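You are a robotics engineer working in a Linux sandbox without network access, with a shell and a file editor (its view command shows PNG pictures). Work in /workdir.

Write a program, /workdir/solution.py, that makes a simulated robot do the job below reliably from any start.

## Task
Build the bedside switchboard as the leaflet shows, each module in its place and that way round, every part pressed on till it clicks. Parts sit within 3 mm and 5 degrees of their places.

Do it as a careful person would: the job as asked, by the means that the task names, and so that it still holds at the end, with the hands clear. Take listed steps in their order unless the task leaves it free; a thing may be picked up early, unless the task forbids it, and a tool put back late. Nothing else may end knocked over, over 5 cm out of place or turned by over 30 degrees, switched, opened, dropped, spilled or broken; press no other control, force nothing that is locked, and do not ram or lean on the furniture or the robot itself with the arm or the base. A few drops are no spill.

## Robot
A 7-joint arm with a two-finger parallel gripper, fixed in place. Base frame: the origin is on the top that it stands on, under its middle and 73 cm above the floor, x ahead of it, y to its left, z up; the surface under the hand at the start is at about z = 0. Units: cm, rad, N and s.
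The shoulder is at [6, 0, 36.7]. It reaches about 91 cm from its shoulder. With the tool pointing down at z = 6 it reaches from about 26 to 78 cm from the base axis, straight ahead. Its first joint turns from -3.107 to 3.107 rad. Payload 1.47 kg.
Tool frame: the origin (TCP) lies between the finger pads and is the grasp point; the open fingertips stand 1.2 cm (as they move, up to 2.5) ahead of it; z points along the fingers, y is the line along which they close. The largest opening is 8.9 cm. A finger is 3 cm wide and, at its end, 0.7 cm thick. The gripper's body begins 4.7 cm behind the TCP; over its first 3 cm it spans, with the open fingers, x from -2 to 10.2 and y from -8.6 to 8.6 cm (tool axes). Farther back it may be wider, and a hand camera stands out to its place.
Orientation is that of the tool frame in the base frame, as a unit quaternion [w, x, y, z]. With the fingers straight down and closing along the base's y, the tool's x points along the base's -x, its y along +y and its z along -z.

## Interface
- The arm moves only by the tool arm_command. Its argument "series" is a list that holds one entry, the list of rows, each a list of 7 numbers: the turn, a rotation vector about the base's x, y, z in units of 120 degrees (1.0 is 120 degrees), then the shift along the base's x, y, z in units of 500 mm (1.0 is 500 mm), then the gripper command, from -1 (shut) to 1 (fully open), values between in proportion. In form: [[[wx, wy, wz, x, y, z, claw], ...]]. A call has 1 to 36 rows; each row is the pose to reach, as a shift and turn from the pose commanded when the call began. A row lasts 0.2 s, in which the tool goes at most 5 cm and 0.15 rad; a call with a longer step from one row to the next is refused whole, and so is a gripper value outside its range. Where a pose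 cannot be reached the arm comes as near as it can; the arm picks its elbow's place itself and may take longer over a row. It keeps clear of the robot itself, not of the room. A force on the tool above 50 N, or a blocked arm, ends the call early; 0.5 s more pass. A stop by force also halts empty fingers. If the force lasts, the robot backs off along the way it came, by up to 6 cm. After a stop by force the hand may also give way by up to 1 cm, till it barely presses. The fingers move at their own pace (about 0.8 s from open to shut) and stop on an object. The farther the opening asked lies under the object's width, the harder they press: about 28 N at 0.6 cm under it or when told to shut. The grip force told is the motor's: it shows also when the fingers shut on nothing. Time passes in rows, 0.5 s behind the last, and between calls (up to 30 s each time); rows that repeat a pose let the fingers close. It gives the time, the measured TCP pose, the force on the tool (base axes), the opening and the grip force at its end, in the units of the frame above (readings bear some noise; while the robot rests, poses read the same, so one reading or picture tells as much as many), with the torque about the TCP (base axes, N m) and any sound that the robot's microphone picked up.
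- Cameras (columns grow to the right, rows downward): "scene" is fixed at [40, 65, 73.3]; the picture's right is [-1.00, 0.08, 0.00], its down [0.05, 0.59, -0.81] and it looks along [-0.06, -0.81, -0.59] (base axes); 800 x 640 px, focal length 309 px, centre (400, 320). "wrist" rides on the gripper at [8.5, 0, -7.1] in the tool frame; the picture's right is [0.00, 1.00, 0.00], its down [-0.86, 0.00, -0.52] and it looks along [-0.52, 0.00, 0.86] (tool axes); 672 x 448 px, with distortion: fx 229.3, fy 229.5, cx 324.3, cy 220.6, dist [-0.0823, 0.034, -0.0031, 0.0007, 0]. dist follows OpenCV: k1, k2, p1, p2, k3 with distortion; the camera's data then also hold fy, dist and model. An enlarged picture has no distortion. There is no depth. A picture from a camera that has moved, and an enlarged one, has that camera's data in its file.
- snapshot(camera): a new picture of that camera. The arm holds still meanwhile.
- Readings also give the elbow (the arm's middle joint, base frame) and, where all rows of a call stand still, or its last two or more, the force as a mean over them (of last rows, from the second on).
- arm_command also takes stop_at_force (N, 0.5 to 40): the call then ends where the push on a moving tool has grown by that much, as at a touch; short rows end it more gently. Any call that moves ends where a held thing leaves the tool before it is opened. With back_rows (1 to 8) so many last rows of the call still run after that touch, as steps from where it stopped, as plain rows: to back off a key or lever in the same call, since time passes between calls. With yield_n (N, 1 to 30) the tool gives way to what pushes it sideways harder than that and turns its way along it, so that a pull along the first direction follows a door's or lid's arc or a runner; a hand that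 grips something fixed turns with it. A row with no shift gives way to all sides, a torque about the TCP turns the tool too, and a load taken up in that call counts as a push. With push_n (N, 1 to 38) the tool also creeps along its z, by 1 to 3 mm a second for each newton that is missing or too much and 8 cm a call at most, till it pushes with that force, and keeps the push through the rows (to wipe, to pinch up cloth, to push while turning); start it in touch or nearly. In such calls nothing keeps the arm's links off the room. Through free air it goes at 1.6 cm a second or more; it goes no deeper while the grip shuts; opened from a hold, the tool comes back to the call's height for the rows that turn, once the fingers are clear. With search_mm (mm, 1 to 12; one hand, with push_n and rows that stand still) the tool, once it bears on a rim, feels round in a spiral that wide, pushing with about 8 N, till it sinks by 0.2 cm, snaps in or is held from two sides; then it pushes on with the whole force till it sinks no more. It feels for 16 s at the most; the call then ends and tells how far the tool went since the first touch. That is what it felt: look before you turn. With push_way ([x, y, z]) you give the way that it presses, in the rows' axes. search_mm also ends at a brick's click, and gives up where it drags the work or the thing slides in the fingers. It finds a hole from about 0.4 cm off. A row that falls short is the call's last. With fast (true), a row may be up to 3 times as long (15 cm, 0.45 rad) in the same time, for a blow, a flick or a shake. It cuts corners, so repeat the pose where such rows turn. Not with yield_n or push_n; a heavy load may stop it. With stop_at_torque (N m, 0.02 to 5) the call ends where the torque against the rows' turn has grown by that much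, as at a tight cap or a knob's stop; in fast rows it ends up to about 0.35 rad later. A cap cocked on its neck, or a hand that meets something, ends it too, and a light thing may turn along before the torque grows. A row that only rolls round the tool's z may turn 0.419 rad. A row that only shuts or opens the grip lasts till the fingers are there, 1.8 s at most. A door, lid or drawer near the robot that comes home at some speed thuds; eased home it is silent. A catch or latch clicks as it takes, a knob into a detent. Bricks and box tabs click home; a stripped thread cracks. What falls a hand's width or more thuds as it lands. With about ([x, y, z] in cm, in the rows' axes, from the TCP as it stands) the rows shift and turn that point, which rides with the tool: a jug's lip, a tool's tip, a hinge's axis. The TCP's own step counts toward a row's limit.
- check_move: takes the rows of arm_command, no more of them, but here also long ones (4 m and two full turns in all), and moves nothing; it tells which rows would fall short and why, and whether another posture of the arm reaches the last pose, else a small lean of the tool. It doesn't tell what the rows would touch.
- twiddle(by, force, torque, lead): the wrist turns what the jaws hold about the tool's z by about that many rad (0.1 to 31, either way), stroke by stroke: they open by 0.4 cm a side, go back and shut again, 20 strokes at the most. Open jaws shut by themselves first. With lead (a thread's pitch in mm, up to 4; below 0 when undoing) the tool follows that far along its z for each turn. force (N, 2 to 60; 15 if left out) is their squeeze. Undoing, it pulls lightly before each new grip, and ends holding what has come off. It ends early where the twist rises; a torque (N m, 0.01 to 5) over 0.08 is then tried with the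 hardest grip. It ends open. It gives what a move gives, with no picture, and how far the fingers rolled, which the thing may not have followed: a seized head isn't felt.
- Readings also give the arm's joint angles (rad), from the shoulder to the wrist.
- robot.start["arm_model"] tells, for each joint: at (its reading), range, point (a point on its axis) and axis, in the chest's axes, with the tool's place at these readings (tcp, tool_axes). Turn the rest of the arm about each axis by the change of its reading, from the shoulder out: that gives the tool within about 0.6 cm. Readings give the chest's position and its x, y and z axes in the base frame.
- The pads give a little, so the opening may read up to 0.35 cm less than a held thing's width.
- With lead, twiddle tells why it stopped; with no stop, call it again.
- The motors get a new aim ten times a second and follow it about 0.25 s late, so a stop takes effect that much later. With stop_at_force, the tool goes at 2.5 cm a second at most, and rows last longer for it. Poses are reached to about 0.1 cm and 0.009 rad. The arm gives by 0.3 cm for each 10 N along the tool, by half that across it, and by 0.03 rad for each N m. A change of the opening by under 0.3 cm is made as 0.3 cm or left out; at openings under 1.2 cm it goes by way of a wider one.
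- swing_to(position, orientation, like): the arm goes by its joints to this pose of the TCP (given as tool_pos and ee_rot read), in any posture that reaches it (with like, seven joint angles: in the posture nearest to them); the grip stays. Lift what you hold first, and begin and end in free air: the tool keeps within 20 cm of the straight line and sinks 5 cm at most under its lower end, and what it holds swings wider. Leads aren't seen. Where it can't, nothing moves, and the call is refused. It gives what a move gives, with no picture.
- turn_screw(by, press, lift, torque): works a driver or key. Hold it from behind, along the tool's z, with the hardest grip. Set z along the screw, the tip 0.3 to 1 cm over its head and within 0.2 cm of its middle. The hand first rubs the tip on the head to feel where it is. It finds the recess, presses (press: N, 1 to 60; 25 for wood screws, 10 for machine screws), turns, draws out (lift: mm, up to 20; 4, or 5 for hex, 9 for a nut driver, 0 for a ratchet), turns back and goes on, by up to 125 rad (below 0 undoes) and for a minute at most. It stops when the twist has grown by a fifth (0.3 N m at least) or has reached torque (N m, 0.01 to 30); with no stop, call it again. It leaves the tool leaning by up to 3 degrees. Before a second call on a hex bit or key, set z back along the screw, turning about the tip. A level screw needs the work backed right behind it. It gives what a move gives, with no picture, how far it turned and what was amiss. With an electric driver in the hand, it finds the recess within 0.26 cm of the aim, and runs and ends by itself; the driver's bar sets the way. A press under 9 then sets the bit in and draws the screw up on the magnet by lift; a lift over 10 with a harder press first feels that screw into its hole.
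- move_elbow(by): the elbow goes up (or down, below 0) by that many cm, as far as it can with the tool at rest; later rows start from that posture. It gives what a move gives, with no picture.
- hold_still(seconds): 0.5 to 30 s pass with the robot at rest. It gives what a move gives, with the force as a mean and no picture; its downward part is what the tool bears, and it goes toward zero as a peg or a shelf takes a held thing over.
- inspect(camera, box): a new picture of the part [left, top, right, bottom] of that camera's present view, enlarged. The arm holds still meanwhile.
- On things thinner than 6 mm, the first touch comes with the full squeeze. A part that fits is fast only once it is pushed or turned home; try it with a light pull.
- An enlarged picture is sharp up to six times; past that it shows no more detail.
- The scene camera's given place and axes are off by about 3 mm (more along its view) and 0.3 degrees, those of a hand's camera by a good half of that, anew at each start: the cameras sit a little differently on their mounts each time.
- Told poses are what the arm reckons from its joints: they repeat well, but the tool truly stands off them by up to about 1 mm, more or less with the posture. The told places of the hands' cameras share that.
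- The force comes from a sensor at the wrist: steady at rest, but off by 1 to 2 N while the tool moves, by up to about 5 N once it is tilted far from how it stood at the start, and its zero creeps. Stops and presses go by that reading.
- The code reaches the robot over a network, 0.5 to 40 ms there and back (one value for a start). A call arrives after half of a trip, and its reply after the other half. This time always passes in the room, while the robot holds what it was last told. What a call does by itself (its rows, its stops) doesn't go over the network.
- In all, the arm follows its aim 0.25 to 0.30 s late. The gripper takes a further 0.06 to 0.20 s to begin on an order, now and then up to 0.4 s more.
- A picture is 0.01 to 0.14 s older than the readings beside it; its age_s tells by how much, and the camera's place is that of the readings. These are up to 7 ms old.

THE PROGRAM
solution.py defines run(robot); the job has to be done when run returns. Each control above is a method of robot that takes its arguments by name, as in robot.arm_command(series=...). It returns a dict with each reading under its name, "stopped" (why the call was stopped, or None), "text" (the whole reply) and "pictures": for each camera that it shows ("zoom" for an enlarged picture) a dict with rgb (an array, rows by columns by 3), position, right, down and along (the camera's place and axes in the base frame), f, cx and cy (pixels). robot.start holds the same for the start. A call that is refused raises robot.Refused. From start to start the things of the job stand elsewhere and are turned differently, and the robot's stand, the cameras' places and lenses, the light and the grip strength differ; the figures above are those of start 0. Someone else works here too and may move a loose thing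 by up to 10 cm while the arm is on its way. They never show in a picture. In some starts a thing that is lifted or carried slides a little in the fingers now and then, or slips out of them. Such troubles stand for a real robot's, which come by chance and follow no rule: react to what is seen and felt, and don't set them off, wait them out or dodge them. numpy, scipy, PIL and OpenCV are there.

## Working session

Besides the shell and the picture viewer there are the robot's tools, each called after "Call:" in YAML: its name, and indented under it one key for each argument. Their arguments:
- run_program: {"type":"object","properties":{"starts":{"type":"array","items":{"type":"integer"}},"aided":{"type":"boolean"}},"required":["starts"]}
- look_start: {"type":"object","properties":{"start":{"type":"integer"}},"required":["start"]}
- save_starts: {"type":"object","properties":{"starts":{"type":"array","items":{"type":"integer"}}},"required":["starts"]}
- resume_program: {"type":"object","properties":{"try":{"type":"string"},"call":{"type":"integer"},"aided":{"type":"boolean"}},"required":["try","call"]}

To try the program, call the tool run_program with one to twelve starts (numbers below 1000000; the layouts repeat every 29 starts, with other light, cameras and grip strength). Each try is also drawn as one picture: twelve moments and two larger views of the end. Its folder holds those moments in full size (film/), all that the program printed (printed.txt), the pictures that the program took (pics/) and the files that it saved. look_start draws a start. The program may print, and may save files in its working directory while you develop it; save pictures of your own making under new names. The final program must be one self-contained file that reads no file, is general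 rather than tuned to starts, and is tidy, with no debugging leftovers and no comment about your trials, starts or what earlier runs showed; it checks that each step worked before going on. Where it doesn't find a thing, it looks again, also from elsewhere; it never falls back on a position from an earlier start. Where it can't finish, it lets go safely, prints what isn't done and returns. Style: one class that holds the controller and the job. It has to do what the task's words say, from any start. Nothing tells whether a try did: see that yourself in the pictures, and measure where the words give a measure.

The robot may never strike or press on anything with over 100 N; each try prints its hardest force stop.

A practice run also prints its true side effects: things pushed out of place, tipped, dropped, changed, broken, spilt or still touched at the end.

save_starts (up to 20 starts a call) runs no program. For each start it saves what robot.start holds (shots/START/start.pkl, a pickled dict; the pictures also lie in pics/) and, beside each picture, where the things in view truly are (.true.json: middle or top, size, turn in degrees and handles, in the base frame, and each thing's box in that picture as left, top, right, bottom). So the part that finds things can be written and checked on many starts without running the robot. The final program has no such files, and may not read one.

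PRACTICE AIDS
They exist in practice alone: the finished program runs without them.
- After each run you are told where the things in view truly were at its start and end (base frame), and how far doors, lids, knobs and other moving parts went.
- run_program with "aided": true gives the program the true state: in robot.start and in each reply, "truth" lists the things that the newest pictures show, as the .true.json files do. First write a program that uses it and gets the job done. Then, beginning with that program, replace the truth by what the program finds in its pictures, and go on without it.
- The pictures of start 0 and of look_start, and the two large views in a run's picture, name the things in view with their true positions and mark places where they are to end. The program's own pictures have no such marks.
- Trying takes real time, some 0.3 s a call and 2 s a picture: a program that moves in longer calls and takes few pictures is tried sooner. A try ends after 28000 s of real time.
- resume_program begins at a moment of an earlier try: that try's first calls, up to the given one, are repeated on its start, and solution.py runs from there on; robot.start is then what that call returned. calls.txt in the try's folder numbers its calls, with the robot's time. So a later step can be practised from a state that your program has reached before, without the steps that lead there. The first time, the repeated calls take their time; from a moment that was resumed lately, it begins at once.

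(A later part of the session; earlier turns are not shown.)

Call:
run_program:
  starts: [127,128,129,130,131,133,134,138,141,142]

```text
start 127: the program ran to its end; ended at 834 s after 494 calls; force stops 0; side effects: none; picture: runs/031_start127/film.png
truly, at the start (base frame, cm): grid frame middle [24.3, 39.2, 2.4], turned -155.0 degrees; indicator module middle [49.1, 57.4, 2.3], turned 86.0 degrees; white switch module middle [42.5, 59.4, 1.1], turned 168.0 degrees; white switch module middle [47.9, 3.0, 2.8], turned -152.0 degrees; white switch module middle [47.8, -21.4, 2.8], turned 172.0 degrees; white switch module middle [47.6, 10.9, 2.8], turned 122.0 degrees; dimmer module middle [45.0, 22.9, 2.8], turned -61.0 degrees; fan regulator module middle [40.3, 30.2, 2.8], turned -155.0 degrees; three-pin module middle [42.6, -4.5, 3.4], turned -166.0 degrees; red switch module middle [45.0, -29.3, 1.1], turned 173.0 degrees; charger module middle [48.8, 41.2, 2.8], turned 127.0 degrees; blank module middle [46.5, 27.5, 3.4], turned -90.0 degrees; cover plate middle [30.5, -11.5, 2.5], turned -90.0 degrees; small knob middle [20.3, 22.2, 2.5], turned -99.0 degrees; small knob middle [17.7, 10.8, 0.8], turned 143.0 degrees; surface case middle [33.0, 15.5, 4.5], turned -90.0 degrees
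truly, at the end (base frame, cm): indicator module middle [36.4, 21.2, 6.9], turned 90.0 degrees; white switch module middle [36.5, 16.6, 6.9], turned 90.0 degrees; white switch module middle [36.5, 14.3, 6.9], turned -90.0 degrees; white switch module middle [36.5, 18.9, 6.9], turned -90.0 degrees; white switch module middle [29.5, 14.3, 6.9], turned 90.0 degrees; dimmer module middle [36.4, 12.0, 7.3], turned -90.0 degrees; fan regulator module middle [36.4, 9.7, 7.3], turned 90.0 degrees; three-pin module middle [29.4, 20.1, 6.8], turned -90.0 degrees; red switch module middle [29.5, 16.6, 6.9], turned -90.0 degrees; charger module middle [29.4, 12.0, 6.8], turned 90.0 degrees; blank module middle [29.5, 9.7, 6.8], turned -90.0 degrees; cover plate middle [32.9, 15.5, 7.5], turned -90.0 degrees; small knob middle [36.4, 9.7, 9.2], turned -163.0 degrees; small knob middle [36.4, 12.0, 9.2], turned 151.0 degrees; surface case middle [32.9, 15.5, 4.5], turned -90.0 degrees; electrics board middle [35.0, 15.5, 1.5], turned -90.0 degrees
the switchboard is built

start 128: the program ran to its end; ended at 948 s after 571 calls; force stops 0; side effects: none; picture: runs/031_start128/film.png
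truly, at the start (base frame, cm): grid frame middle [60.0, 24.9, 2.4], turned 8.0 degrees; indicator module middle [71.8, 6.2, 2.8], turned -142.0 degrees; white switch module middle [46.4, 16.2, 2.8], turned 64.0 degrees; white switch module middle [45.2, -23.6, 2.8], turned 150.0 degrees; white switch module middle [18.3, -35.0, 2.2], turned -140.0 degrees; white switch module middle [58.7, -7.1, 3.5], turned -135.0 degrees; dimmer module middle [52.4, 10.4, 2.8], turned 28.0 degrees; fan regulator module middle [50.1, -14.8, 2.8], turned 45.0 degrees; three-pin module middle [39.2, -26.5, 3.4], turned -135.0 degrees; red switch module middle [32.2, -42.0, 2.1], turned -45.0 degrees; charger module middle [86.5, 20.0, 1.7], turned 52.0 degrees; blank module middle [66.6, 0.5, 2.8], turned 9.0 degrees; cover plate middle [24.0, -19.1, 2.5], turned -135.0 degrees; small knob middle [29.2, 8.7, 0.8], turned 102.0 degrees; small knob middle [42.4, 10.0, 2.5], turned 48.0 degrees; surface case middle [44.9, -1.8, 4.5], turned -135.0 degrees
truly, at the end (base frame, cm): indicator module middle [51.4, -0.3, 6.9], turned -135.0 degrees; white switch module middle [41.6, -0.2, 6.9], turned 45.0 degrees; white switch module middle [46.5, -5.1, 6.9], turned 45.0 degrees; white switch module middle [48.1, -3.5, 6.9], turned -135.0 degrees; white switch module middle [49.8, -1.9, 6.9], turned -135.0 degrees; dimmer module middle [44.8, -6.7, 7.3], turned 45.0 degrees; fan regulator module middle [43.2, -8.4, 7.3], turned 45.0 degrees; three-pin module middle [45.6, 3.9, 6.8], turned -135.0 degrees; red switch module middle [43.2, 1.5, 6.9], turned 45.0 degrees; charger module middle [39.9, -1.8, 6.8], turned 45.0 degrees; blank module middle [38.3, -3.4, 6.8], turned 45.0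 degrees; cover plate middle [44.8, -1.8, 7.5], turned -135.0 degrees; small knob middle [43.2, -8.4, 9.2], turned -13.0 degrees; small knob middle [44.8, -6.7, 9.2], turned -34.0 degrees; surface case middle [44.8, -1.8, 4.5], turned -135.0 degrees; electrics board middle [46.3, -3.2, 1.5], turned -135.0 degrees
the fan is no longer where it was
the switchboard is built

start 129: the program ran to its end; ended at 875 s after 514 calls; force stops 0; side effects: none; picture: runs/031_start129/film.png
truly, at the start (base frame, cm): grid frame middle [33.9, 13.9, 2.4], turned 81.0 degrees; indicator module middle [57.3, 15.4, 1.1], turned 174.0 degrees; white switch module middle [40.3, 29.2, 1.1], turned 48.0 degrees; white switch module middle [46.5, -26.5, 3.5], turned -90.0 degrees; white switch module middle [53.0, -46.8, 2.0], turned 0.0 degrees; white switch module middle [48.8, 6.8, 2.8], turned -19.0 degrees; dimmer module middle [48.0, -19.9, 2.8], turned 35.0 degrees; fan regulator module middle [45.5, -12.7, 2.8], turned 101.0 degrees; three-pin module middle [43.2, -35.5, 3.4], turned -53.0 degrees; red switch module middle [52.6, -53.6, 2.1], turned 0.0 degrees; charger module middle [49.4, 31.9, 1.7], turned 88.0 degrees; blank module middle [34.0, -0.5, 2.8], turned 109.0 degrees; cover plate middle [30.5, -41.5, 2.5], turned -90.0 degrees; small knob middle [20.1, 4.1, 2.5], turned -118.0 degrees; small knob middle [18.0, -19.3, 0.8], turned 32.0 degrees; switchboard leaflet middle [62.2, -12.9, 13.3], turned -89.0 degrees
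truly, at the end (base frame, cm): indicator module middle [36.5, -8.7, 6.9], turned 90.0 degrees; white switch module middle [36.5, -13.3, 6.9], turned 90.0 degrees; white switch module middle [36.5, -11.0, 6.9], turned -90.0 degrees; white switch module middle [29.5, -15.6, 6.9], turned 90.0 degrees; white switch module middle [36.5, -15.6, 6.9], turned 91.0 degrees; dimmer module middle [36.4, -17.9, 7.3], turned 90.0 degrees; fan regulator module middle [36.5, -20.2, 7.3], turned -90.0 degrees; three-pin module middle [29.4, -9.8, 6.8], turned -90.0 degrees; red switch module middle [29.5, -13.3, 6.9], turned 89.0 degrees; charger module middle [29.5, -17.9, 6.8], turned 90.0 degrees; blank module middle [29.5, -20.2, 6.8], turned 90.0 degrees; cover plate middle [32.9, -14.4, 7.5], turned -90.0 degrees; small knob middle [36.5, -20.2, 9.2], turned 119.0 degrees; small knob middle [36.4, -17.9, 9.2], turned -46.0 degrees; surface case middle [32.9, -14.4, 4.5], turned -90.0 degrees; electrics board middle [35.0, -14.5, 1.5], turned -90.0 degrees
the grid is no longer where it was
the switchboard is built

start 130: the program ran to its end; ended at 832 s after 522 calls; force stops 0; side effects: none; picture: runs/031_start130/film.png
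truly, at the start (base frame, cm): grid frame middle [61.0, 31.4, 2.4], turned 162.0 degrees; indicator module middle [78.0, 25.6, 2.8], turned 46.0 degrees; white switch module middle [86.8, 23.9, 2.1], turned 38.0 degrees; white switch module middle [48.0, -8.9, 2.8], turned 167.0 degrees; white switch module middle [31.3, -24.1, 2.8], turned 151.0 degrees; white switch module middle [66.4, 14.2, 2.8], turned 157.0 degrees; dimmer module middle [59.4, -0.1, 2.8], turned -130.0 degrees; fan regulator module middle [58.0, 12.8, 2.8], turned 49.0 degrees; three-pin module middle [38.1, -15.6, 3.4], turned 162.0 degrees; red switch module middle [33.0, -30.6, 2.8], turned 177.0 degrees; charger module middle [75.0, 14.7, 2.8], turned 102.0 degrees; blank module middle [65.2, 6.8, 2.8], turned 0.0 degrees; cover plate middle [24.0, -12.0, 2.5], turned -135.0 degrees; small knob middle [34.7, 12.6, 2.5], turned 141.0 degrees; small knob middle [29.2, 9.3, 2.5], turned -108.0 degrees; surface case middle [44.9, 5.3, 4.5], turned -135.0 degrees
truly, at the end (base frame, cm): grid frame middle [44.8, 5.3, 6.6], turned -135.0 degrees; indicator module middle [51.4, 6.9, 6.9], turned 45.0 degrees; white switch module middle [41.5, 6.9, 6.9], turned 45.0 degrees; white switch module middle [48.1, 3.6, 6.9], turned -135.0 degrees; white switch module middle [49.7, 5.2, 6.9], turned 45.0 degrees; white switch module middle [46.5, 2.0, 6.9], turned 45.0 degrees; dimmer module middle [44.9, 0.4, 7.3], turned 45.0 degrees; fan regulator module middle [43.2, -1.3, 7.3], turned 45.0 degrees; three-pin module middle [45.6, 11.0, 6.8], turned -135.0 degrees; red switch module middle [43.2, 8.6, 6.9], turned 45.0 degrees; charger module middle [39.9, 5.3, 6.8], turned -135.0 degrees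; blank module middle [38.3, 3.7, 6.8], turned 45.0 degrees; cover plate middle [44.8, 5.3, 7.5], turned -135.0 degrees; small knob middle [44.8, 0.3, 9.2], turned 66.0 degrees; small knob middle [43.2, -1.3, 9.2], turned -165.0 degrees; surface case middle [44.8, 5.3, 4.5], turned -135.0 degrees
the switchboard is built

start 131: the program ran to its end; ended at 857 s after 526 calls; force stops 0; side effects: none; picture: runs/031_start131/film.png
truly, at the start (base frame, cm): grid frame middle [57.5, 34.1, 2.4], turned -15.0 degrees; indicator module middle [80.0, 25.7, 2.8], turned -111.0 degrees; white switch module middle [68.6, 6.0, 2.8], turned 132.0 degrees; white switch module middle [43.0, -13.8, 2.8], turned 99.0 degrees; white switch module middle [22.0, -35.7, 1.1], turned -170.0 degrees; white switch module middle [57.3, 1.3, 2.8], turned 36.0 degrees; dimmer module middle [46.3, -8.5, 2.8], turned -59.0 degrees; fan regulator module middle [65.8, 13.2, 2.8], turned 166.0 degrees; three-pin module middle [39.2, -19.5, 3.4], turned -135.0 degrees; red switch module middle [30.5, -33.3, 2.8], turned 76.0 degrees; charger module middle [80.2, 9.6, 1.7], turned -60.0 degrees; blank module middle [62.9, 4.2, 3.4], turned -135.0 degrees; cover plate middle [24.0, -12.0, 2.5], turned -135.0 degrees; small knob middle [37.6, 12.4, 2.5], turned 25.0 degrees; small knob middle [31.5, 11.4, 2.5], turned -122.0 degrees; surface case middle [44.9, 5.3, 4.5], turned -135.0 degrees
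truly, at the end (base frame, cm): grid frame middle [44.8, 5.3, 6.6], turned -135.0 degrees; indicator module middle [51.4, 6.9, 6.9], turned -135.0 degrees; white switch module middle [46.5, 2.0, 6.9], turned 45.0 degrees; white switch module middle [48.1, 3.6, 6.9], turned 45.0 degrees; white switch module middle [41.6, 6.9, 6.9], turned 45.0 degrees; white switch module middle [49.8, 5.3, 6.9], turned 45.0 degrees; dimmer module middle [44.9, 0.4, 7.3], turned 45.0 degrees; fan regulator module middle [43.2, -1.2, 7.3], turned 45.0 degrees; three-pin module middle [45.6, 11.0, 6.8], turned -135.0 degrees; red switch module middle [43.2, 8.6, 6.9], turned 45.0 degrees; charger module middle [39.9, 5.3, 6.8], turned 45.0 degrees; blank module middle [38.3, 3.7, 6.8], turned -135.0 degrees; cover plate middle [44.8, 5.3, 7.5], turned -135.0 degrees; small knob middle [43.2, -1.2, 9.2], turned -67.0 degrees; small knob middle [44.9, 0.4, 9.2], turned -165.0 degrees; surface case middle [44.8, 5.3, 4.5], turned -135.0 degrees
the switchboard is built

start 133: the program ran to its end; ended at 903 s after 540 calls; force stops 0; side effects: none; picture: runs/031_start133/film.png
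truly, at the start (base frame, cm): grid frame middle [28.5, 22.2, 2.4], turned -7.0 degrees; indicator module middle [43.7, 25.1, 2.8], turned -10.0 degrees; white switch module middle [43.2, 13.5, 2.8], turned -111.0 degrees; white switch module middle [46.5, -26.5, 3.5], turned -90.0 degrees; white switch module middle [51.9, -59.3, 1.1], turned -46.0 degrees; white switch module middle [45.8, -21.2, 2.8], turned -137.0 degrees; dimmer module middle [46.5, -14.5, 3.9], turned -90.0 degrees; fan regulator module middle [36.7, 1.2, 2.8], turned -27.0 degrees; three-pin module middle [42.8, -33.8, 3.4], turned 131.0 degrees; red switch module middle [52.4, -47.0, 2.1], turned 6.0 degrees; charger module middle [49.2, 28.1, 2.1], turned 90.0 degrees; blank module middle [46.5, -2.5, 3.4], turned -90.0 degrees; cover plate middle [30.5, -41.5, 2.5], turned -90.0 degrees; small knob middle [19.4, -22.1, 2.5], turned -45.0 degrees; small knob middle [20.8, -11.9, 2.5], turned -145.0 degrees; switchboard leaflet middle [63.1, -15.4, 13.3], turned -90.0 degrees
truly, at the end (base frame, cm): indicator module middle [36.5, -8.7, 6.9], turned -90.0 degrees; white switch module middle [36.5, -13.3, 6.9], turned -90.0 degrees; white switch module middle [36.5, -11.0, 6.9], turned -90.0 degrees; white switch module middle [29.5, -15.6, 6.9], turned -90.0 degrees; white switch module middle [36.5, -15.6, 6.9], turned 90.0 degrees; dimmer module middle [36.5, -17.9, 7.3], turned -90.0 degrees; fan regulator module middle [36.5, -20.2, 7.3], turned 91.0 degrees; three-pin module middle [29.4, -9.8, 6.8], turned -90.0 degrees; red switch module middle [29.5, -13.3, 6.9], turned 90.0 degrees; charger module middle [29.5, -17.9, 6.8], turned 90.0 degrees; blank module middle [29.5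, -20.2, 6.8], turned -90.0 degrees; cover plate middle [32.9, -14.4, 7.5], turned -90.0 degrees; small knob middle [36.5, -17.9, 9.2], turned -3.0 degrees; small knob middle [36.5, -20.1, 9.2], turned 127.0 degrees; surface case middle [32.9, -14.4, 4.5], turned -90.0 degrees; electrics board middle [35.0, -14.5, 1.5], turned -90.0 degrees
the switch slipped out of the fingers
the switch slipped out of the fingers
the red slipped out of the fingers
the cover slipped out of the fingers
the switchboard is built

start 134: the program ran to its end; ended at 853 s after 534 calls; force stops 0; side effects: none; picture: runs/031_start134/film.png
truly, at the start (base frame, cm): grid frame middle [55.1, 24.1, 2.4], turned -118.0 degrees; indicator module middle [82.9, 14.8, 1.9], turned 68.0 degrees; white switch module middle [77.0, 21.2, 1.1], turned -84.0 degrees; white switch module middle [45.5, -19.8, 2.8], turned 102.0 degrees; white switch module middle [19.9, -45.6, 1.1], turned 128.0 degrees; white switch module middle [55.2, -10.6, 3.5], turned -135.0 degrees; dimmer module middle [50.0, -13.0, 2.8], turned 147.0 degrees; fan regulator module middle [63.6, -2.1, 3.9], turned -135.0 degrees; three-pin module middle [35.1, -26.2, 3.4], turned 67.0 degrees; red switch module middle [29.5, -35.0, 2.8], turned 137.0 degrees; charger module middle [43.8, 12.7, 2.8], turned 68.0 degrees; blank module middle [52.2, 3.6, 2.8], turned 44.0 degrees; cover plate middle [20.5, -22.6, 2.5], turned -135.0 degrees; small knob middle [63.1, 5.2, 2.5], turned 175.0 degrees; small knob middle [27.1, 2.4, 0.9], turned -141.0 degrees; surface case middle [41.4, -5.3, 4.5], turned -135.0 degrees
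truly, at the end (base frame, cm): grid frame middle [41.3, -5.3, 6.6], turned -135.0 degrees; indicator module middle [47.9, -3.7, 6.9], turned 44.0 degrees; white switch module middle [43.0, -8.6, 6.9], turned 45.0 degrees; white switch module middle [44.6, -7.0, 6.9], turned 45.0 degrees; white switch module middle [38.0, -3.6, 6.9], turned -135.0 degrees; white switch module middle [46.2, -5.3, 6.9], turned -135.0 degrees; dimmer module middle [41.4, -10.2, 7.3], turned 45.0 degrees; fan regulator module middle [39.7, -11.8, 7.3], turned -135.0 degrees; three-pin module middle [42.1, 0.4, 6.8], turned -135.0 degrees; red switch module middle [39.7, -2.0, 6.9], turned 45.0 degrees; charger module middle [36.4, -5.3, 6.8], turned 45.0 degrees; blank module middle [34.8, -6.9, 6.8], turned 45.0 degrees; cover plate middle [41.3, -5.3, 7.5], turned -135.0 degrees; small knob middle [41.4, -10.2, 9.2], turned 125.0 degrees; small knob middle [39.7, -11.8, 9.2], turned 58.0 degrees; surface case middle [41.3, -5.3, 4.5], turned -135.0 degrees
the indicator slipped out of the fingers
the switchboard is built

start 138: the program ran to its end; ended at 830 s after 513 calls; force stops 0; side effects: none; picture: runs/031_start138/film.png
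truly, at the start (base frame, cm): grid frame middle [23.4, 41.8, 2.4], turned -146.0 degrees; indicator module middle [55.6, 43.8, 1.1], turned 11.0 degrees; white switch module middle [47.6, 60.7, 1.1], turned -129.0 degrees; white switch module middle [47.6, 5.9, 2.8], turned 39.0 degrees; white switch module middle [39.7, -28.0, 1.1], turned 24.0 degrees; white switch module middle [42.9, 36.5, 2.8], turned 25.0 degrees; dimmer module middle [44.2, 16.2, 2.8], turned -67.0 degrees; fan regulator module middle [46.1, 31.3, 2.8], turned -87.0 degrees; three-pin module middle [46.1, -2.8, 3.4], turned 22.0 degrees; red switch module middle [49.4, -28.1, 1.8], turned -157.0 degrees; charger module middle [38.1, 61.0, 1.7], turned 88.0 degrees; blank module middle [45.0, 21.8, 2.8], turned 113.0 degrees; cover plate middle [30.5, -11.5, 2.5], turned -90.0 degrees; small knob middle [22.0, 10.5, 2.5], turned 80.0 degrees; small knob middle [21.1, 5.0, 2.5], turned -49.0 degrees; switchboard leaflet middle [62.0, 15.5, 13.3], turned -90.0 degrees
truly, at the end (base frame, cm): indicator module middle [36.4, 21.2, 6.9], turned -90.0 degrees; white switch module middle [29.5, 14.3, 6.9], turned -90.0 degrees; white switch module middle [36.5, 18.9, 6.9], turned 90.0 degrees; white switch module middle [36.5, 16.6, 6.9], turned 90.0 degrees; white switch module middle [36.5, 14.3, 6.9], turned 90.0 degrees; dimmer module middle [36.5, 12.0, 7.3], turned -90.0 degrees; fan regulator module middle [36.5, 9.7, 7.3], turned -90.0 degrees; three-pin module middle [29.4, 20.0, 6.8], turned -90.0 degrees; red switch module middle [29.4, 16.6, 6.9], turned -90.0 degrees; charger module middle [29.5, 12.0, 6.8], turned 90.0 degrees; blank module middle [29.5, 9.7, 6.8], turned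 90.0 degrees; cover plate middle [32.9, 15.4, 7.5], turned -90.0 degrees; small knob middle [36.5, 12.0, 9.2], turned 57.0 degrees; small knob middle [36.5, 9.7, 9.2], turned 95.0 degrees; surface case middle [32.9, 15.4, 4.5], turned -90.0 degrees; electrics board middle [35.0, 15.5, 1.5], turned -90.0 degrees
the fingers missed the socket
the switchboard is built

start 141: the program ran to its end; ended at 797 s after 506 calls; force stops 0; side effects: none; picture: runs/031_start141/film.png
truly, at the start (base frame, cm): grid frame middle [56.8, 24.8, 2.4], turned -134.0 degrees; indicator module middle [83.7, 12.7, 2.8], turned -173.0 degrees; white switch module middle [80.1, 24.9, 1.1], turned -9.0 degrees; white switch module middle [60.4, -4.0, 2.8], turned 64.0 degrees; white switch module middle [27.3, -34.1, 2.8], turned -108.0 degrees; white switch module middle [56.1, -9.8, 2.8], turned -21.0 degrees; dimmer module middle [49.3, -13.6, 2.8], turned -128.0 degrees; fan regulator module middle [67.2, 1.4, 3.9], turned -135.0 degrees; three-pin module middle [41.9, -24.8, 3.4], turned -30.0 degrees; red switch module middle [24.1, -42.2, 1.1], turned 37.0 degrees; charger module middle [71.4, 5.6, 3.4], turned -135.0 degrees; blank module middle [57.9, 3.8, 2.8], turned 31.0 degrees; cover plate middle [24.0, -19.1, 2.5], turned -135.0 degrees; small knob middle [43.1, 12.1, 2.5], turned -68.0 degrees; small knob middle [43.6, 18.2, 0.8], turned -20.0 degrees; surface case middle [44.9, -1.8, 4.5], turned -135.0 degrees
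truly, at the end (base frame, cm): grid frame middle [44.8, -1.8, 6.6], turned -135.0 degrees; indicator module middle [51.4, -0.2, 6.9], turned -135.0 degrees; white switch module middle [46.5, -5.1, 6.9], turned -135.0 degrees; white switch module middle [48.1, -3.5, 6.9], turned 45.0 degrees; white switch module middle [41.5, -0.1, 6.9], turned -135.0 degrees; white switch module middle [49.7, -1.8, 6.9], turned -135.0 degrees; dimmer module middle [44.9, -6.7, 7.3], turned -135.0 degrees; fan regulator module middle [43.2, -8.3, 7.3], turned -135.0 degrees; three-pin module middle [45.6, 4.0, 6.8], turned -135.0 degrees; red switch module middle [43.2, 1.5, 6.9], turned 44.0 degrees; charger module middle [39.9, -1.8, 6.8], turned -135.0 degrees; blank module middle [38.3, -3.4, 6.8], turned 45.0 degrees; cover plate middle [44.8, -1.8, 7.5], turned -135.0 degrees; small knob middle [44.9, -6.7, 9.2], turned -147.0 degrees; small knob middle [43.2, -8.3, 9.2], turned -112.0 degrees; surface case middle [44.8, -1.8, 4.5], turned -135.0 degrees
the switchboard is built

start 142: the program ran to its end; ended at 1838 s after 1039 calls; force stops 0; side effects: none; picture: runs/031_start142/film.png
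truly, at the start (base frame, cm): grid frame middle [17.3, 25.4, 2.4], turned 46.0 degrees; indicator module middle [19.1, 46.5, 1.1], turned 25.0 degrees; white switch module middle [29.2, 41.7, 2.8], turned -146.0 degrees; white switch module middle [54.5, 9.1, 2.8], turned -150.0 degrees; white switch module middle [78.6, -17.0, 1.9], turned -53.0 degrees; white switch module middle [28.2, 17.9, 2.8], turned -60.0 degrees; dimmer module middle [47.1, 17.8, 2.8], turned 140.0 degrees; fan regulator module middle [33.4, 22.8, 2.8], turned 146.0 degrees; three-pin module middle [63.1, -1.1, 3.4], turned 22.0 degrees; red switch module middle [79.4, -8.7, 2.8], turned -42.0 degrees; charger module middle [10.7, 41.4, 1.1], turned 119.0 degrees; blank module middle [38.3, 27.5, 2.8], turned 115.0 degrees; cover plate middle [58.0, -14.8, 2.5], turned -45.0 degrees; small knob middle [32.0, 32.0, 2.5], turned -91.0 degrees; small knob middle [38.3, -10.5, 2.5], turned 146.0 degrees; surface case middle [40.7, 6.0, 4.5], turned -45.0 degrees
truly, at the end (base frame, cm): grid frame middle [17.3, 25.4, 2.4], turned 46.0 degrees; indicator module middle [19.1, 46.5, 1.1], turned 25.0 degrees; white switch module middle [29.2, 41.7, 2.8], turned -146.0 degrees; white switch module middle [54.4, 9.1, 2.8], turned -150.0 degrees; white switch module middle [78.6, -17.0, 1.9], turned -53.0 degrees; white switch module middle [42.2, -20.9, 1.8], turned -120.0 degrees; dimmer module middle [40.7, -30.8, 2.2], turned 30.0 degrees; fan regulator module middle [31.8, -22.5, 1.1], turned 120.0 degrees; three-pin module middle [63.1, -1.1, 3.4], turned 22.0 degrees; red switch module middle [79.4, -8.7, 2.8], turned -42.0 degrees; charger module middle [6.8, 42.8, 1.7], turned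 180.0 degrees; blank module middle [38.3, 27.5, 2.8], turned 114.0 degrees; cover plate middle [58.0, -14.8, 2.5], turned -45.0 degrees; small knob middle [30.9, 32.8, 2.5], turned -103.0 degrees; small knob middle [38.3, -10.5, 2.5], turned 146.0 degrees; green cloth middle [30.4, 53.5, 1.9], its own corners [[32.2, 55.1, 0.1], [38.7, 50.3, 3.1], [28.1, 47.4, 0.2], [26.1, 63.2, 0.1]], 22% lying open
the grid won't come to hand
the grid won't come to hand
the grid won't come to hand
the knob is no longer where it was
the grid won't come to hand
the grid won't come to hand
the grid won't come to hand
the knob is no longer where it was
the grid won't come to hand
the grid won't come to hand
the grid won't come to hand
the knob is no longer where it was
not done: grid, indicator, switch, switch, switch, dimmer, fan, socket, red, switch, charger, blank, cover, knob, knob
```

```bash
cd /workdir; md5sum solution.py dev/final_a.py; ls runs | tail -12; ls runs/031_start142; wc -l src/*.py; cat runs/031_start142/printed.txt | head -40
```

```text
1125f69478743659d6a830ee8bb37694  solution.py
1125f69478743659d6a830ee8bb37694  dev/final_a.py
030_start124
030_start126
031_start127
031_start128
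031_start129
031_start130
031_start131
031_start133
031_start134
031_start138
031_start141
031_start142
calls.txt
film
film.png
pics
printed.txt
solution.py
   352 src/10_geom.py
   111 src/15_parts.py
   538 src/20_vision.py
   228 src/25_plan.py
   695 src/30_robot.py
  1924 total
the grid won't come to hand
the grid won't come to hand
the grid won't come to hand
the knob is no longer where it was
the grid won't come to hand
the grid won't come to hand
the grid won't come to hand
the knob is no longer where it was
the grid won't come to hand
the grid won't come to hand
the grid won't come to hand
the knob is no longer where it was
not done: grid, indicator, switch, switch, switch, dimmer, fan, socket, red, switch, charger, blank, cover, knob, knob
```

```bash
cd /workdir; cat src/25_plan.py
```

```text
# ---------------------------------------------------------------------------------- planning

BACK, LIFT, RISE = 5.0, 4.5, 5.5


def closing(axis):
    """The turn of a tool that points down a part's z, or along its x, and closes along the given axis of it."""
    return [DOWN @ spin(Z, np.pi / 2), DOWN, spin(X, np.pi / 2)][axis]


def likenesses(part):
    """The poses that a part can't be told from."""
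    count = {"knob": 24, "socket": 1, "grid": 1}.get(part.kind, 2)
    return part.pose @ spin(Z, np.arange(count) * 2 * np.pi / count)


@cache
def loose_grips(kind):
    """Ways to hold a small part from any side: for each pair of faces the width, and tool poses and costs by direction."""
    solid = SHAPES[kind].blocks
    if kind == "knob":
        slabs = [(1, blocks((-0.3, 0.3, -0.94, 0.94, 0, 1.5))[0], 0), (2, blocks((-0.6, 0.6, -0.6, 0.6, 0, 1.5))[0], 0.5)]
    else:
        top = 3.3 if kind in ("dimmer", "fan") else corners(solid)[:, 2].max()
        slabs = [(1, solid[1], 0), (1, solid[0], 0.6), (0, solid[1], 0.2), (2, blocks((-0.8, 0.8, -1.8, 1.8, 0, top))[0], 0.8)]
    across, depth = lattice(np.arange(-8, 9) * 0.25, np.arange(-5, 12) * 0.2).T
    directions, grips = np.linspace(0, 2 * np.pi, 96 if kind == "knob" else 48, endpoint=False), []
    for axis, slab, price in slabs:
        width = 2 * slab[4, axis]
        G = shift(slab[0]) @ closing(axis) @ spin(Y, directions)[:, None] \
            @ shift(np.column_stack([across, 0 * depth, depth - lead(width)]))

        def covered(block, margin):
            spots = np.insert(lattice(*[np.linspace(-0.92, 0.92, 11)] * 2), axis, 0, 1) * block[4] + block[0]
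            return np.array([((np.abs(seen[..., 0]) < 1.5 + margin) & (seen[..., 2] < lead(width) + margin)).mean(1)
                             for seen in (carry(back, spots) for back in inverse(G))])

        firm = covered(slab, -0.1) / min(0.85, 0.5 / np.delete(slab[4], axis).prod())
        cost = np.where(firm > 0.35, 3 * np.maximum(1 - firm, 0) ** 2 + 0.1 * np.abs(across) + 0.03 * depth + price, np.inf)
        for block in solid[solid[:, 0, axis] + solid[:, 4, axis] > slab[0, axis] + slab[4, axis] + 0.05]:
            cost[covered(block, 0.25) > 0] = np.inf
        both_ways = np.concatenate([G, G @ spin(Z, np.pi)], dtype=np.float32)
        grips.append((width, both_ways, np.concatenate([cost, cost], dtype=np.float32)))
    return grips


def setting_grips(kind):
    """The width held and the tool poses, in a part's frame, with which it is set in its place, and their costs."""
    if kind == "grid":
        width, tips = 4.84, [shift([0, y, 0.5]) @ closing(0) for y in (-3.2, 3.2)]
    elif kind == "cover":
        width, tips = 2.3, [shift([x, 0, 0.9]) @ closing(1) for x in (0, -2.5, 2.5)]
    elif kind == "knob":
        width, tips = 1.88, [shift([0, 0, 0.45]) @ closing(1)]
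    else:
        width, tips = 4.5, [shift([0 if kind == "socket" else 0.55, 0, 2.5]) @ closing(1)]
    leans = np.array([0, -0.15, 0.15, -0.3, 0.3] if kind in PLATES else [0])
    G = (np.array(tips)[:, None] @ spin(Y, leans)).reshape(-1, 4, 4) @ shift(-lead(width) * Z)
    cost = np.add.outer([1.2 * abs(tip[0, 3]) for tip in tips], 8 * np.abs(leans)).ravel()
    return width, np.concatenate([G, G @ spin(Z, np.pi)]), np.tile(cost, 2)


def access(T, width, play, fixed, near):
    """For tool poses at a part of this width: the postures a little way back along the fingers, and the costs.

    The cost is infinite where the hand can't get there, or can't lift the part.
    """
    q, cost = np.zeros((len(T), 7)), np.where(T[:, 2, 2] < -0.3, 4 * np.maximum(T[:, 2, 2] + 0.6, 0), np.inf)
    for back, shut in ((0, width), (2, None), (BACK, None)):
        some = np.flatnonzero(np.isfinite(cost))
        moving = np.concatenate([fingers(width + play, shut), grown(HAND, 0.3 * (play > 1))])
        gap = hand_clearance(T[some] @ shift(-back * Z), moving, fixed, 1.2)
        cost[some] += np.where(gap > 0.1, 0.4 * (1.2 - gap) ** 2, np.inf)
    some = np.flatnonzero(np.isfinite(cost))
    there, price = postures(T[some], fixed, near)
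    cost[some] += price
    some, there = some[np.isfinite(price)], there[np.isfinite(price)]
    if len(some):
        for away in (shift(0.5 * LIFT * Z) @ T[some], T[some] @ shift(-BACK * Z)):
            q[some], reached = settle_joints(away, there, 8)
            smooth = reached & (np.abs(q[some] - there).max(1) < 0.7) & (awkwardness(q[some]) < CRAMPED)
            cost[some[~smooth | (arm_clearance(q[some], fixed) < 1.0)]] = np.inf
    return q, cost


def plan_setting(part, place, fixed, near):
    """How to take a part as it stands and set it in its place, or None."""
    if part.pose[2, 2] < (0.7 if part.kind in PLATES else 0.99):
        return None
    width, G, price = setting_grips(part.kind)
    there, far_cost = postures(shift(RISE * Z) @ place @ G, fixed, near)
    far_cost[~settle_joints(place @ G, there)[1]] = np.inf
    poses = likenesses(part)
    for play in (1.4, 0.8):
        q, cost = access((poses[:, None] @ G).reshape(-1, 4, 4), width, play, fixed, near)
        cost += np.tile(price + far_cost, len(poses)) + 0.2 * np.abs(q - np.tile(there, (len(poses), 1))).max(1)
        if np.isfinite(cost.min()):
            i, j = divmod(cost.argmin(), len(G))
            return SimpleNamespace(pose=poses[i], grip=G[j], width=width, play=play, start=q[cost.argmin()], end=there[j])
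    return None


def free_spots(site, fixed, origin, count=7):
    """Places with room round them and in easy reach, at which to put a part down, and their costs."""
    cells = lattice(np.arange(-50, 51, 2), np.arange(-30, 15, 2), [0])
    around = ground(cells[:, None] + lattice([-4, 4], [-4, 4], [0]))
    cells[:, 2] = around.max(1)
    points = carry(site, cells)
    things = np.concatenate([STAND, fixed[fixed[:, 4, 0] < 40], placed(site, ROOM[2:])])
    room = distance(points + 1.5 * Z, things).min(1)
    cost = 0.25 * np.maximum(11 - room, 0) + 0.08 * np.maximum(np.abs(np.linalg.norm(points, axis=1) - 47) - 6, 0) \
        + 0.006 * np.linalg.norm(points - origin, axis=1) + 0.3 * (cells[:, 2] == 0) + 0.06 * np.maximum(cells[:, 0] - 33, 0)
    cost[(around.min(1) < around.max(1)) | (room < 4.5)] = np.inf
    spots, costs = [], []
    for _ in range(count):
        best = cost.argmin()
        spots.append(points[best])
        costs.append(cost[best])
        cost[np.linalg.norm(points - points[best], axis=1) < 5] = np.inf
    return np.array(spots), np.array(costs)


def rests(kind):
    """The turns about its y in which a small part may be let go, with their costs: upright is best, upside down worst."""
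    turns = [(0, 0), (np.pi / 2, 4), (-np.pi / 2, 4), (np.pi, 8)]
    if kind == "knob":
        turns += [(s * lean, 3 * lean) for s in (-1, 1) for lean in (0.2, 0.4, 0.6)]
        turns += [(s * (np.pi / 2 + lean), 4 + 3 * lean) for s in (-1, 1) for lean in (0.2, 0.4)]
    return [(shift(-corners(placed(spin(Y, angle), SHAPES[kind].blocks))[:, 2].min() * Z) @ spin(Y, angle), cost)
            for angle, cost in turns]


def headroom(T, width):
    """The height of the hand's lowest corner at the poses T."""
    points = corners(np.concatenate([fingers(width + 1.4, width), grown(HAND, 0.3)])).astype(np.float32)
    level = T[..., 2, :].astype(np.float32)
    return (level[..., :3] @ points.T).min(-1) + level[..., 3]


def ways_to_take(part, play, tries, fixed, near):
    """Grips in which the hand can take a small part, each with a turn in which it can put it down, the best first."""
    poses, ways = likenesses(part)[:12 if part.kind == "knob" else 1], []
    floor = float(corners(solid_of(part))[:, 2].min())
    for width, G, price in loose_grips(part.kind):
        high = np.array([headroom(pose @ G, width) - floor for pose in poses])
        costs, chosen = [], np.zeros(high.shape, bool)
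        for rest, rest_price in rests(part.kind):
            low = np.minimum(high, headroom(rest @ G, width))
            costs.append(np.where(low > 0.16, rest_price * (1 + part.moves) + price + 2 * np.maximum(0.35 - low, 0), np.inf))
            np.put_along_axis(chosen, np.argsort(costs[-1], 2)[..., :4 * tries:4], True, 2)
        i, j, k = np.nonzero(chosen & np.isfinite(costs).any(0))
        q, effort = access(poses[i] @ G[j, k], width, play, fixed, near)
        for (rest, _), cost in zip(rests(part.kind), costs):
            cost = cost[i, j, k] + effort + 1.4 - play
            order = np.argsort(cost)
            for n in order[np.sort(np.unique(j[order], return_index=True)[1])[:4]]:
                if np.isfinite(cost[n]):
                    ways.append(SimpleNamespace(cost=cost[n], pose=poses[i[n]], grip=G[j[n], k[n]], width=width, play=play,
                                                start=q[n], rest=rest))
    return sorted(ways, key=lambda way: way.cost)


def plan_putting(ways, site, fixed, origin, near):
    """The best of the ways, with a place to put the part from which it can be taken again, or None."""
    points, prices = free_spots(site, fixed, origin)
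    stands = (shift(points)[:, None] @ spin(Z, np.arange(12) * np.pi / 6)).reshape(-1, 4, 4)
    again = {lean: np.min([access(stands @ shift(3.2 * Z) @ spin(Y, 0.7 * lean) @ DOWN @ spin(Z, flip), 4.5, 1.4, fixed, near)[1]
                           for flip in (0, np.pi)], 0) for lean in (-1, 0, 1)}
    best = np.inf, None
    for way in ways[:40]:
        if way.cost + prices.min() + 1.5 < best[0]:
            q, cost = access(stands @ way.rest @ way.grip, way.width, 1.4, fixed, way.start)
            lean = 0 if way.rest[2, 2] > 0.7 else np.sign(way.rest[0, 2])
            cost += way.cost + np.repeat(prices, 12) + 0.6 * again[lean]
            if cost.min() < best[0]:
                best, way.goal, way.end = (cost.min(), way), stands[cost.argmin()] @ way.rest, q[cost.argmin()]
    return best[1]


def plan_turning(part, site, fixed, near):
    """How to take a small part and put it down upright, or else nearer to that, or None."""
    for play, tries in ((1.4, 2), (0.8, 5), (0.8, 30)):
        plan = plan_putting(ways_to_take(part, play, tries, fixed, near), site, fixed, part.pose[:3, 3], near)
        if plan:
            return plan
    return None


def ways_to_rake(part, site, fixed, near):
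    """Strokes with which the shut fingers can push a part along, each with how much more open the place is that it gets to."""
    solid, middle = solid_of(part), at(part.pose, middle_of(part.kind))
    tall = np.concatenate([STAND, fixed[fixed[:, 0, 2] + fixed[:, 4, 2] > 2]])
    about, lean, roll, height, aside = lattice(np.arange(16) * np.pi / 8, [0, 0.25, 0.45, 0.65, 0.85, 1.05], np.arange(12) * np.pi / 6,
                                               [0.3, 0.7, 1.1], [-0.9, 0, 0.9]).T
    facing, tips = spin(Z, about) @ spin(Y, lean) @ DOWN @ spin(Z, roll - about), fingers(0)[[0, 1, 5, 6]]
    rise = corners(solid)[:, 2].min() + height - carry(facing, corners(tips))[..., 2].min(1)
    over = shift((middle - lead(0) * facing[:, :3, 2]) * [1, 1, 0] + rise[:, None] * Z) @ facing
    lengths, strokes = np.array([0, 1.3, 2.5, 3.5, 5, 7, 9]), []
    for way in spin(Z, heading(site) + np.arange(16) * np.pi / 8)[:, :3, 0]:
        path = lengths[:, None] * way
        worth = np.minimum(distance(middle + path, tall).min(1), 12) + 0.15 * lengths \
            - 0.3 * np.abs(np.linalg.norm(middle + path, axis=1) - 47)
        count = np.cumprod(hand_clearance(shift(path[1:] + 0.4 * Z), solid, fixed) > 0).sum()
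        if count < 2:
            continue
        T, behind = shift(aside[:, None] * np.cross(Z, way)) @ over, np.arange(6, -0.1, -0.3)[:, None] * way
        gaps = np.array([clearance(shift(-step) @ T, tips, solid, 0.5) for step in behind])
        T, meets = shift(-behind[np.argmax(gaps[1:] < 0.3, 0)]) @ T, gaps.min(0) < -0.5
        T, price = T[meets], (np.abs(aside) + height + 2 * gaps.min(0) + 3 * np.maximum(-facing[:, :3, 2] @ way, 0))[meets]
        q, cost = access(T, 0, 0, np.concatenate([fixed, solid]), near)
        for k in range(1, count + 1):
            some = np.isfinite(cost)
            cost[some] += access(shift(path[k]) @ T[some], 0, 0, fixed, near)[1] / 5
            if k > 1 and np.isfinite(cost).any():
                i = (cost + price).argmin()
                strokes.append(SimpleNamespace(gain=worth[k] - worth[0], begin=T[i], start=q[i], way=path[k]))
    return sorted(strokes, key=lambda stroke: -stroke.gain)


def plan_raking(part, site, fixed, near):
    """How to push a part that can't be gripped to where it can, or else toward the open, or None."""
    strokes = ways_to_rake(part, site, fixed, near)
    for stroke in strokes[:25]:
        if ways_to_take(new_part(part.kind, shift(0.8 * stroke.way) @ part.pose), 1.4, 2, fixed, near):
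            return stroke
    return strokes[0] if strokes and strokes[0].gain > 0 else None
```

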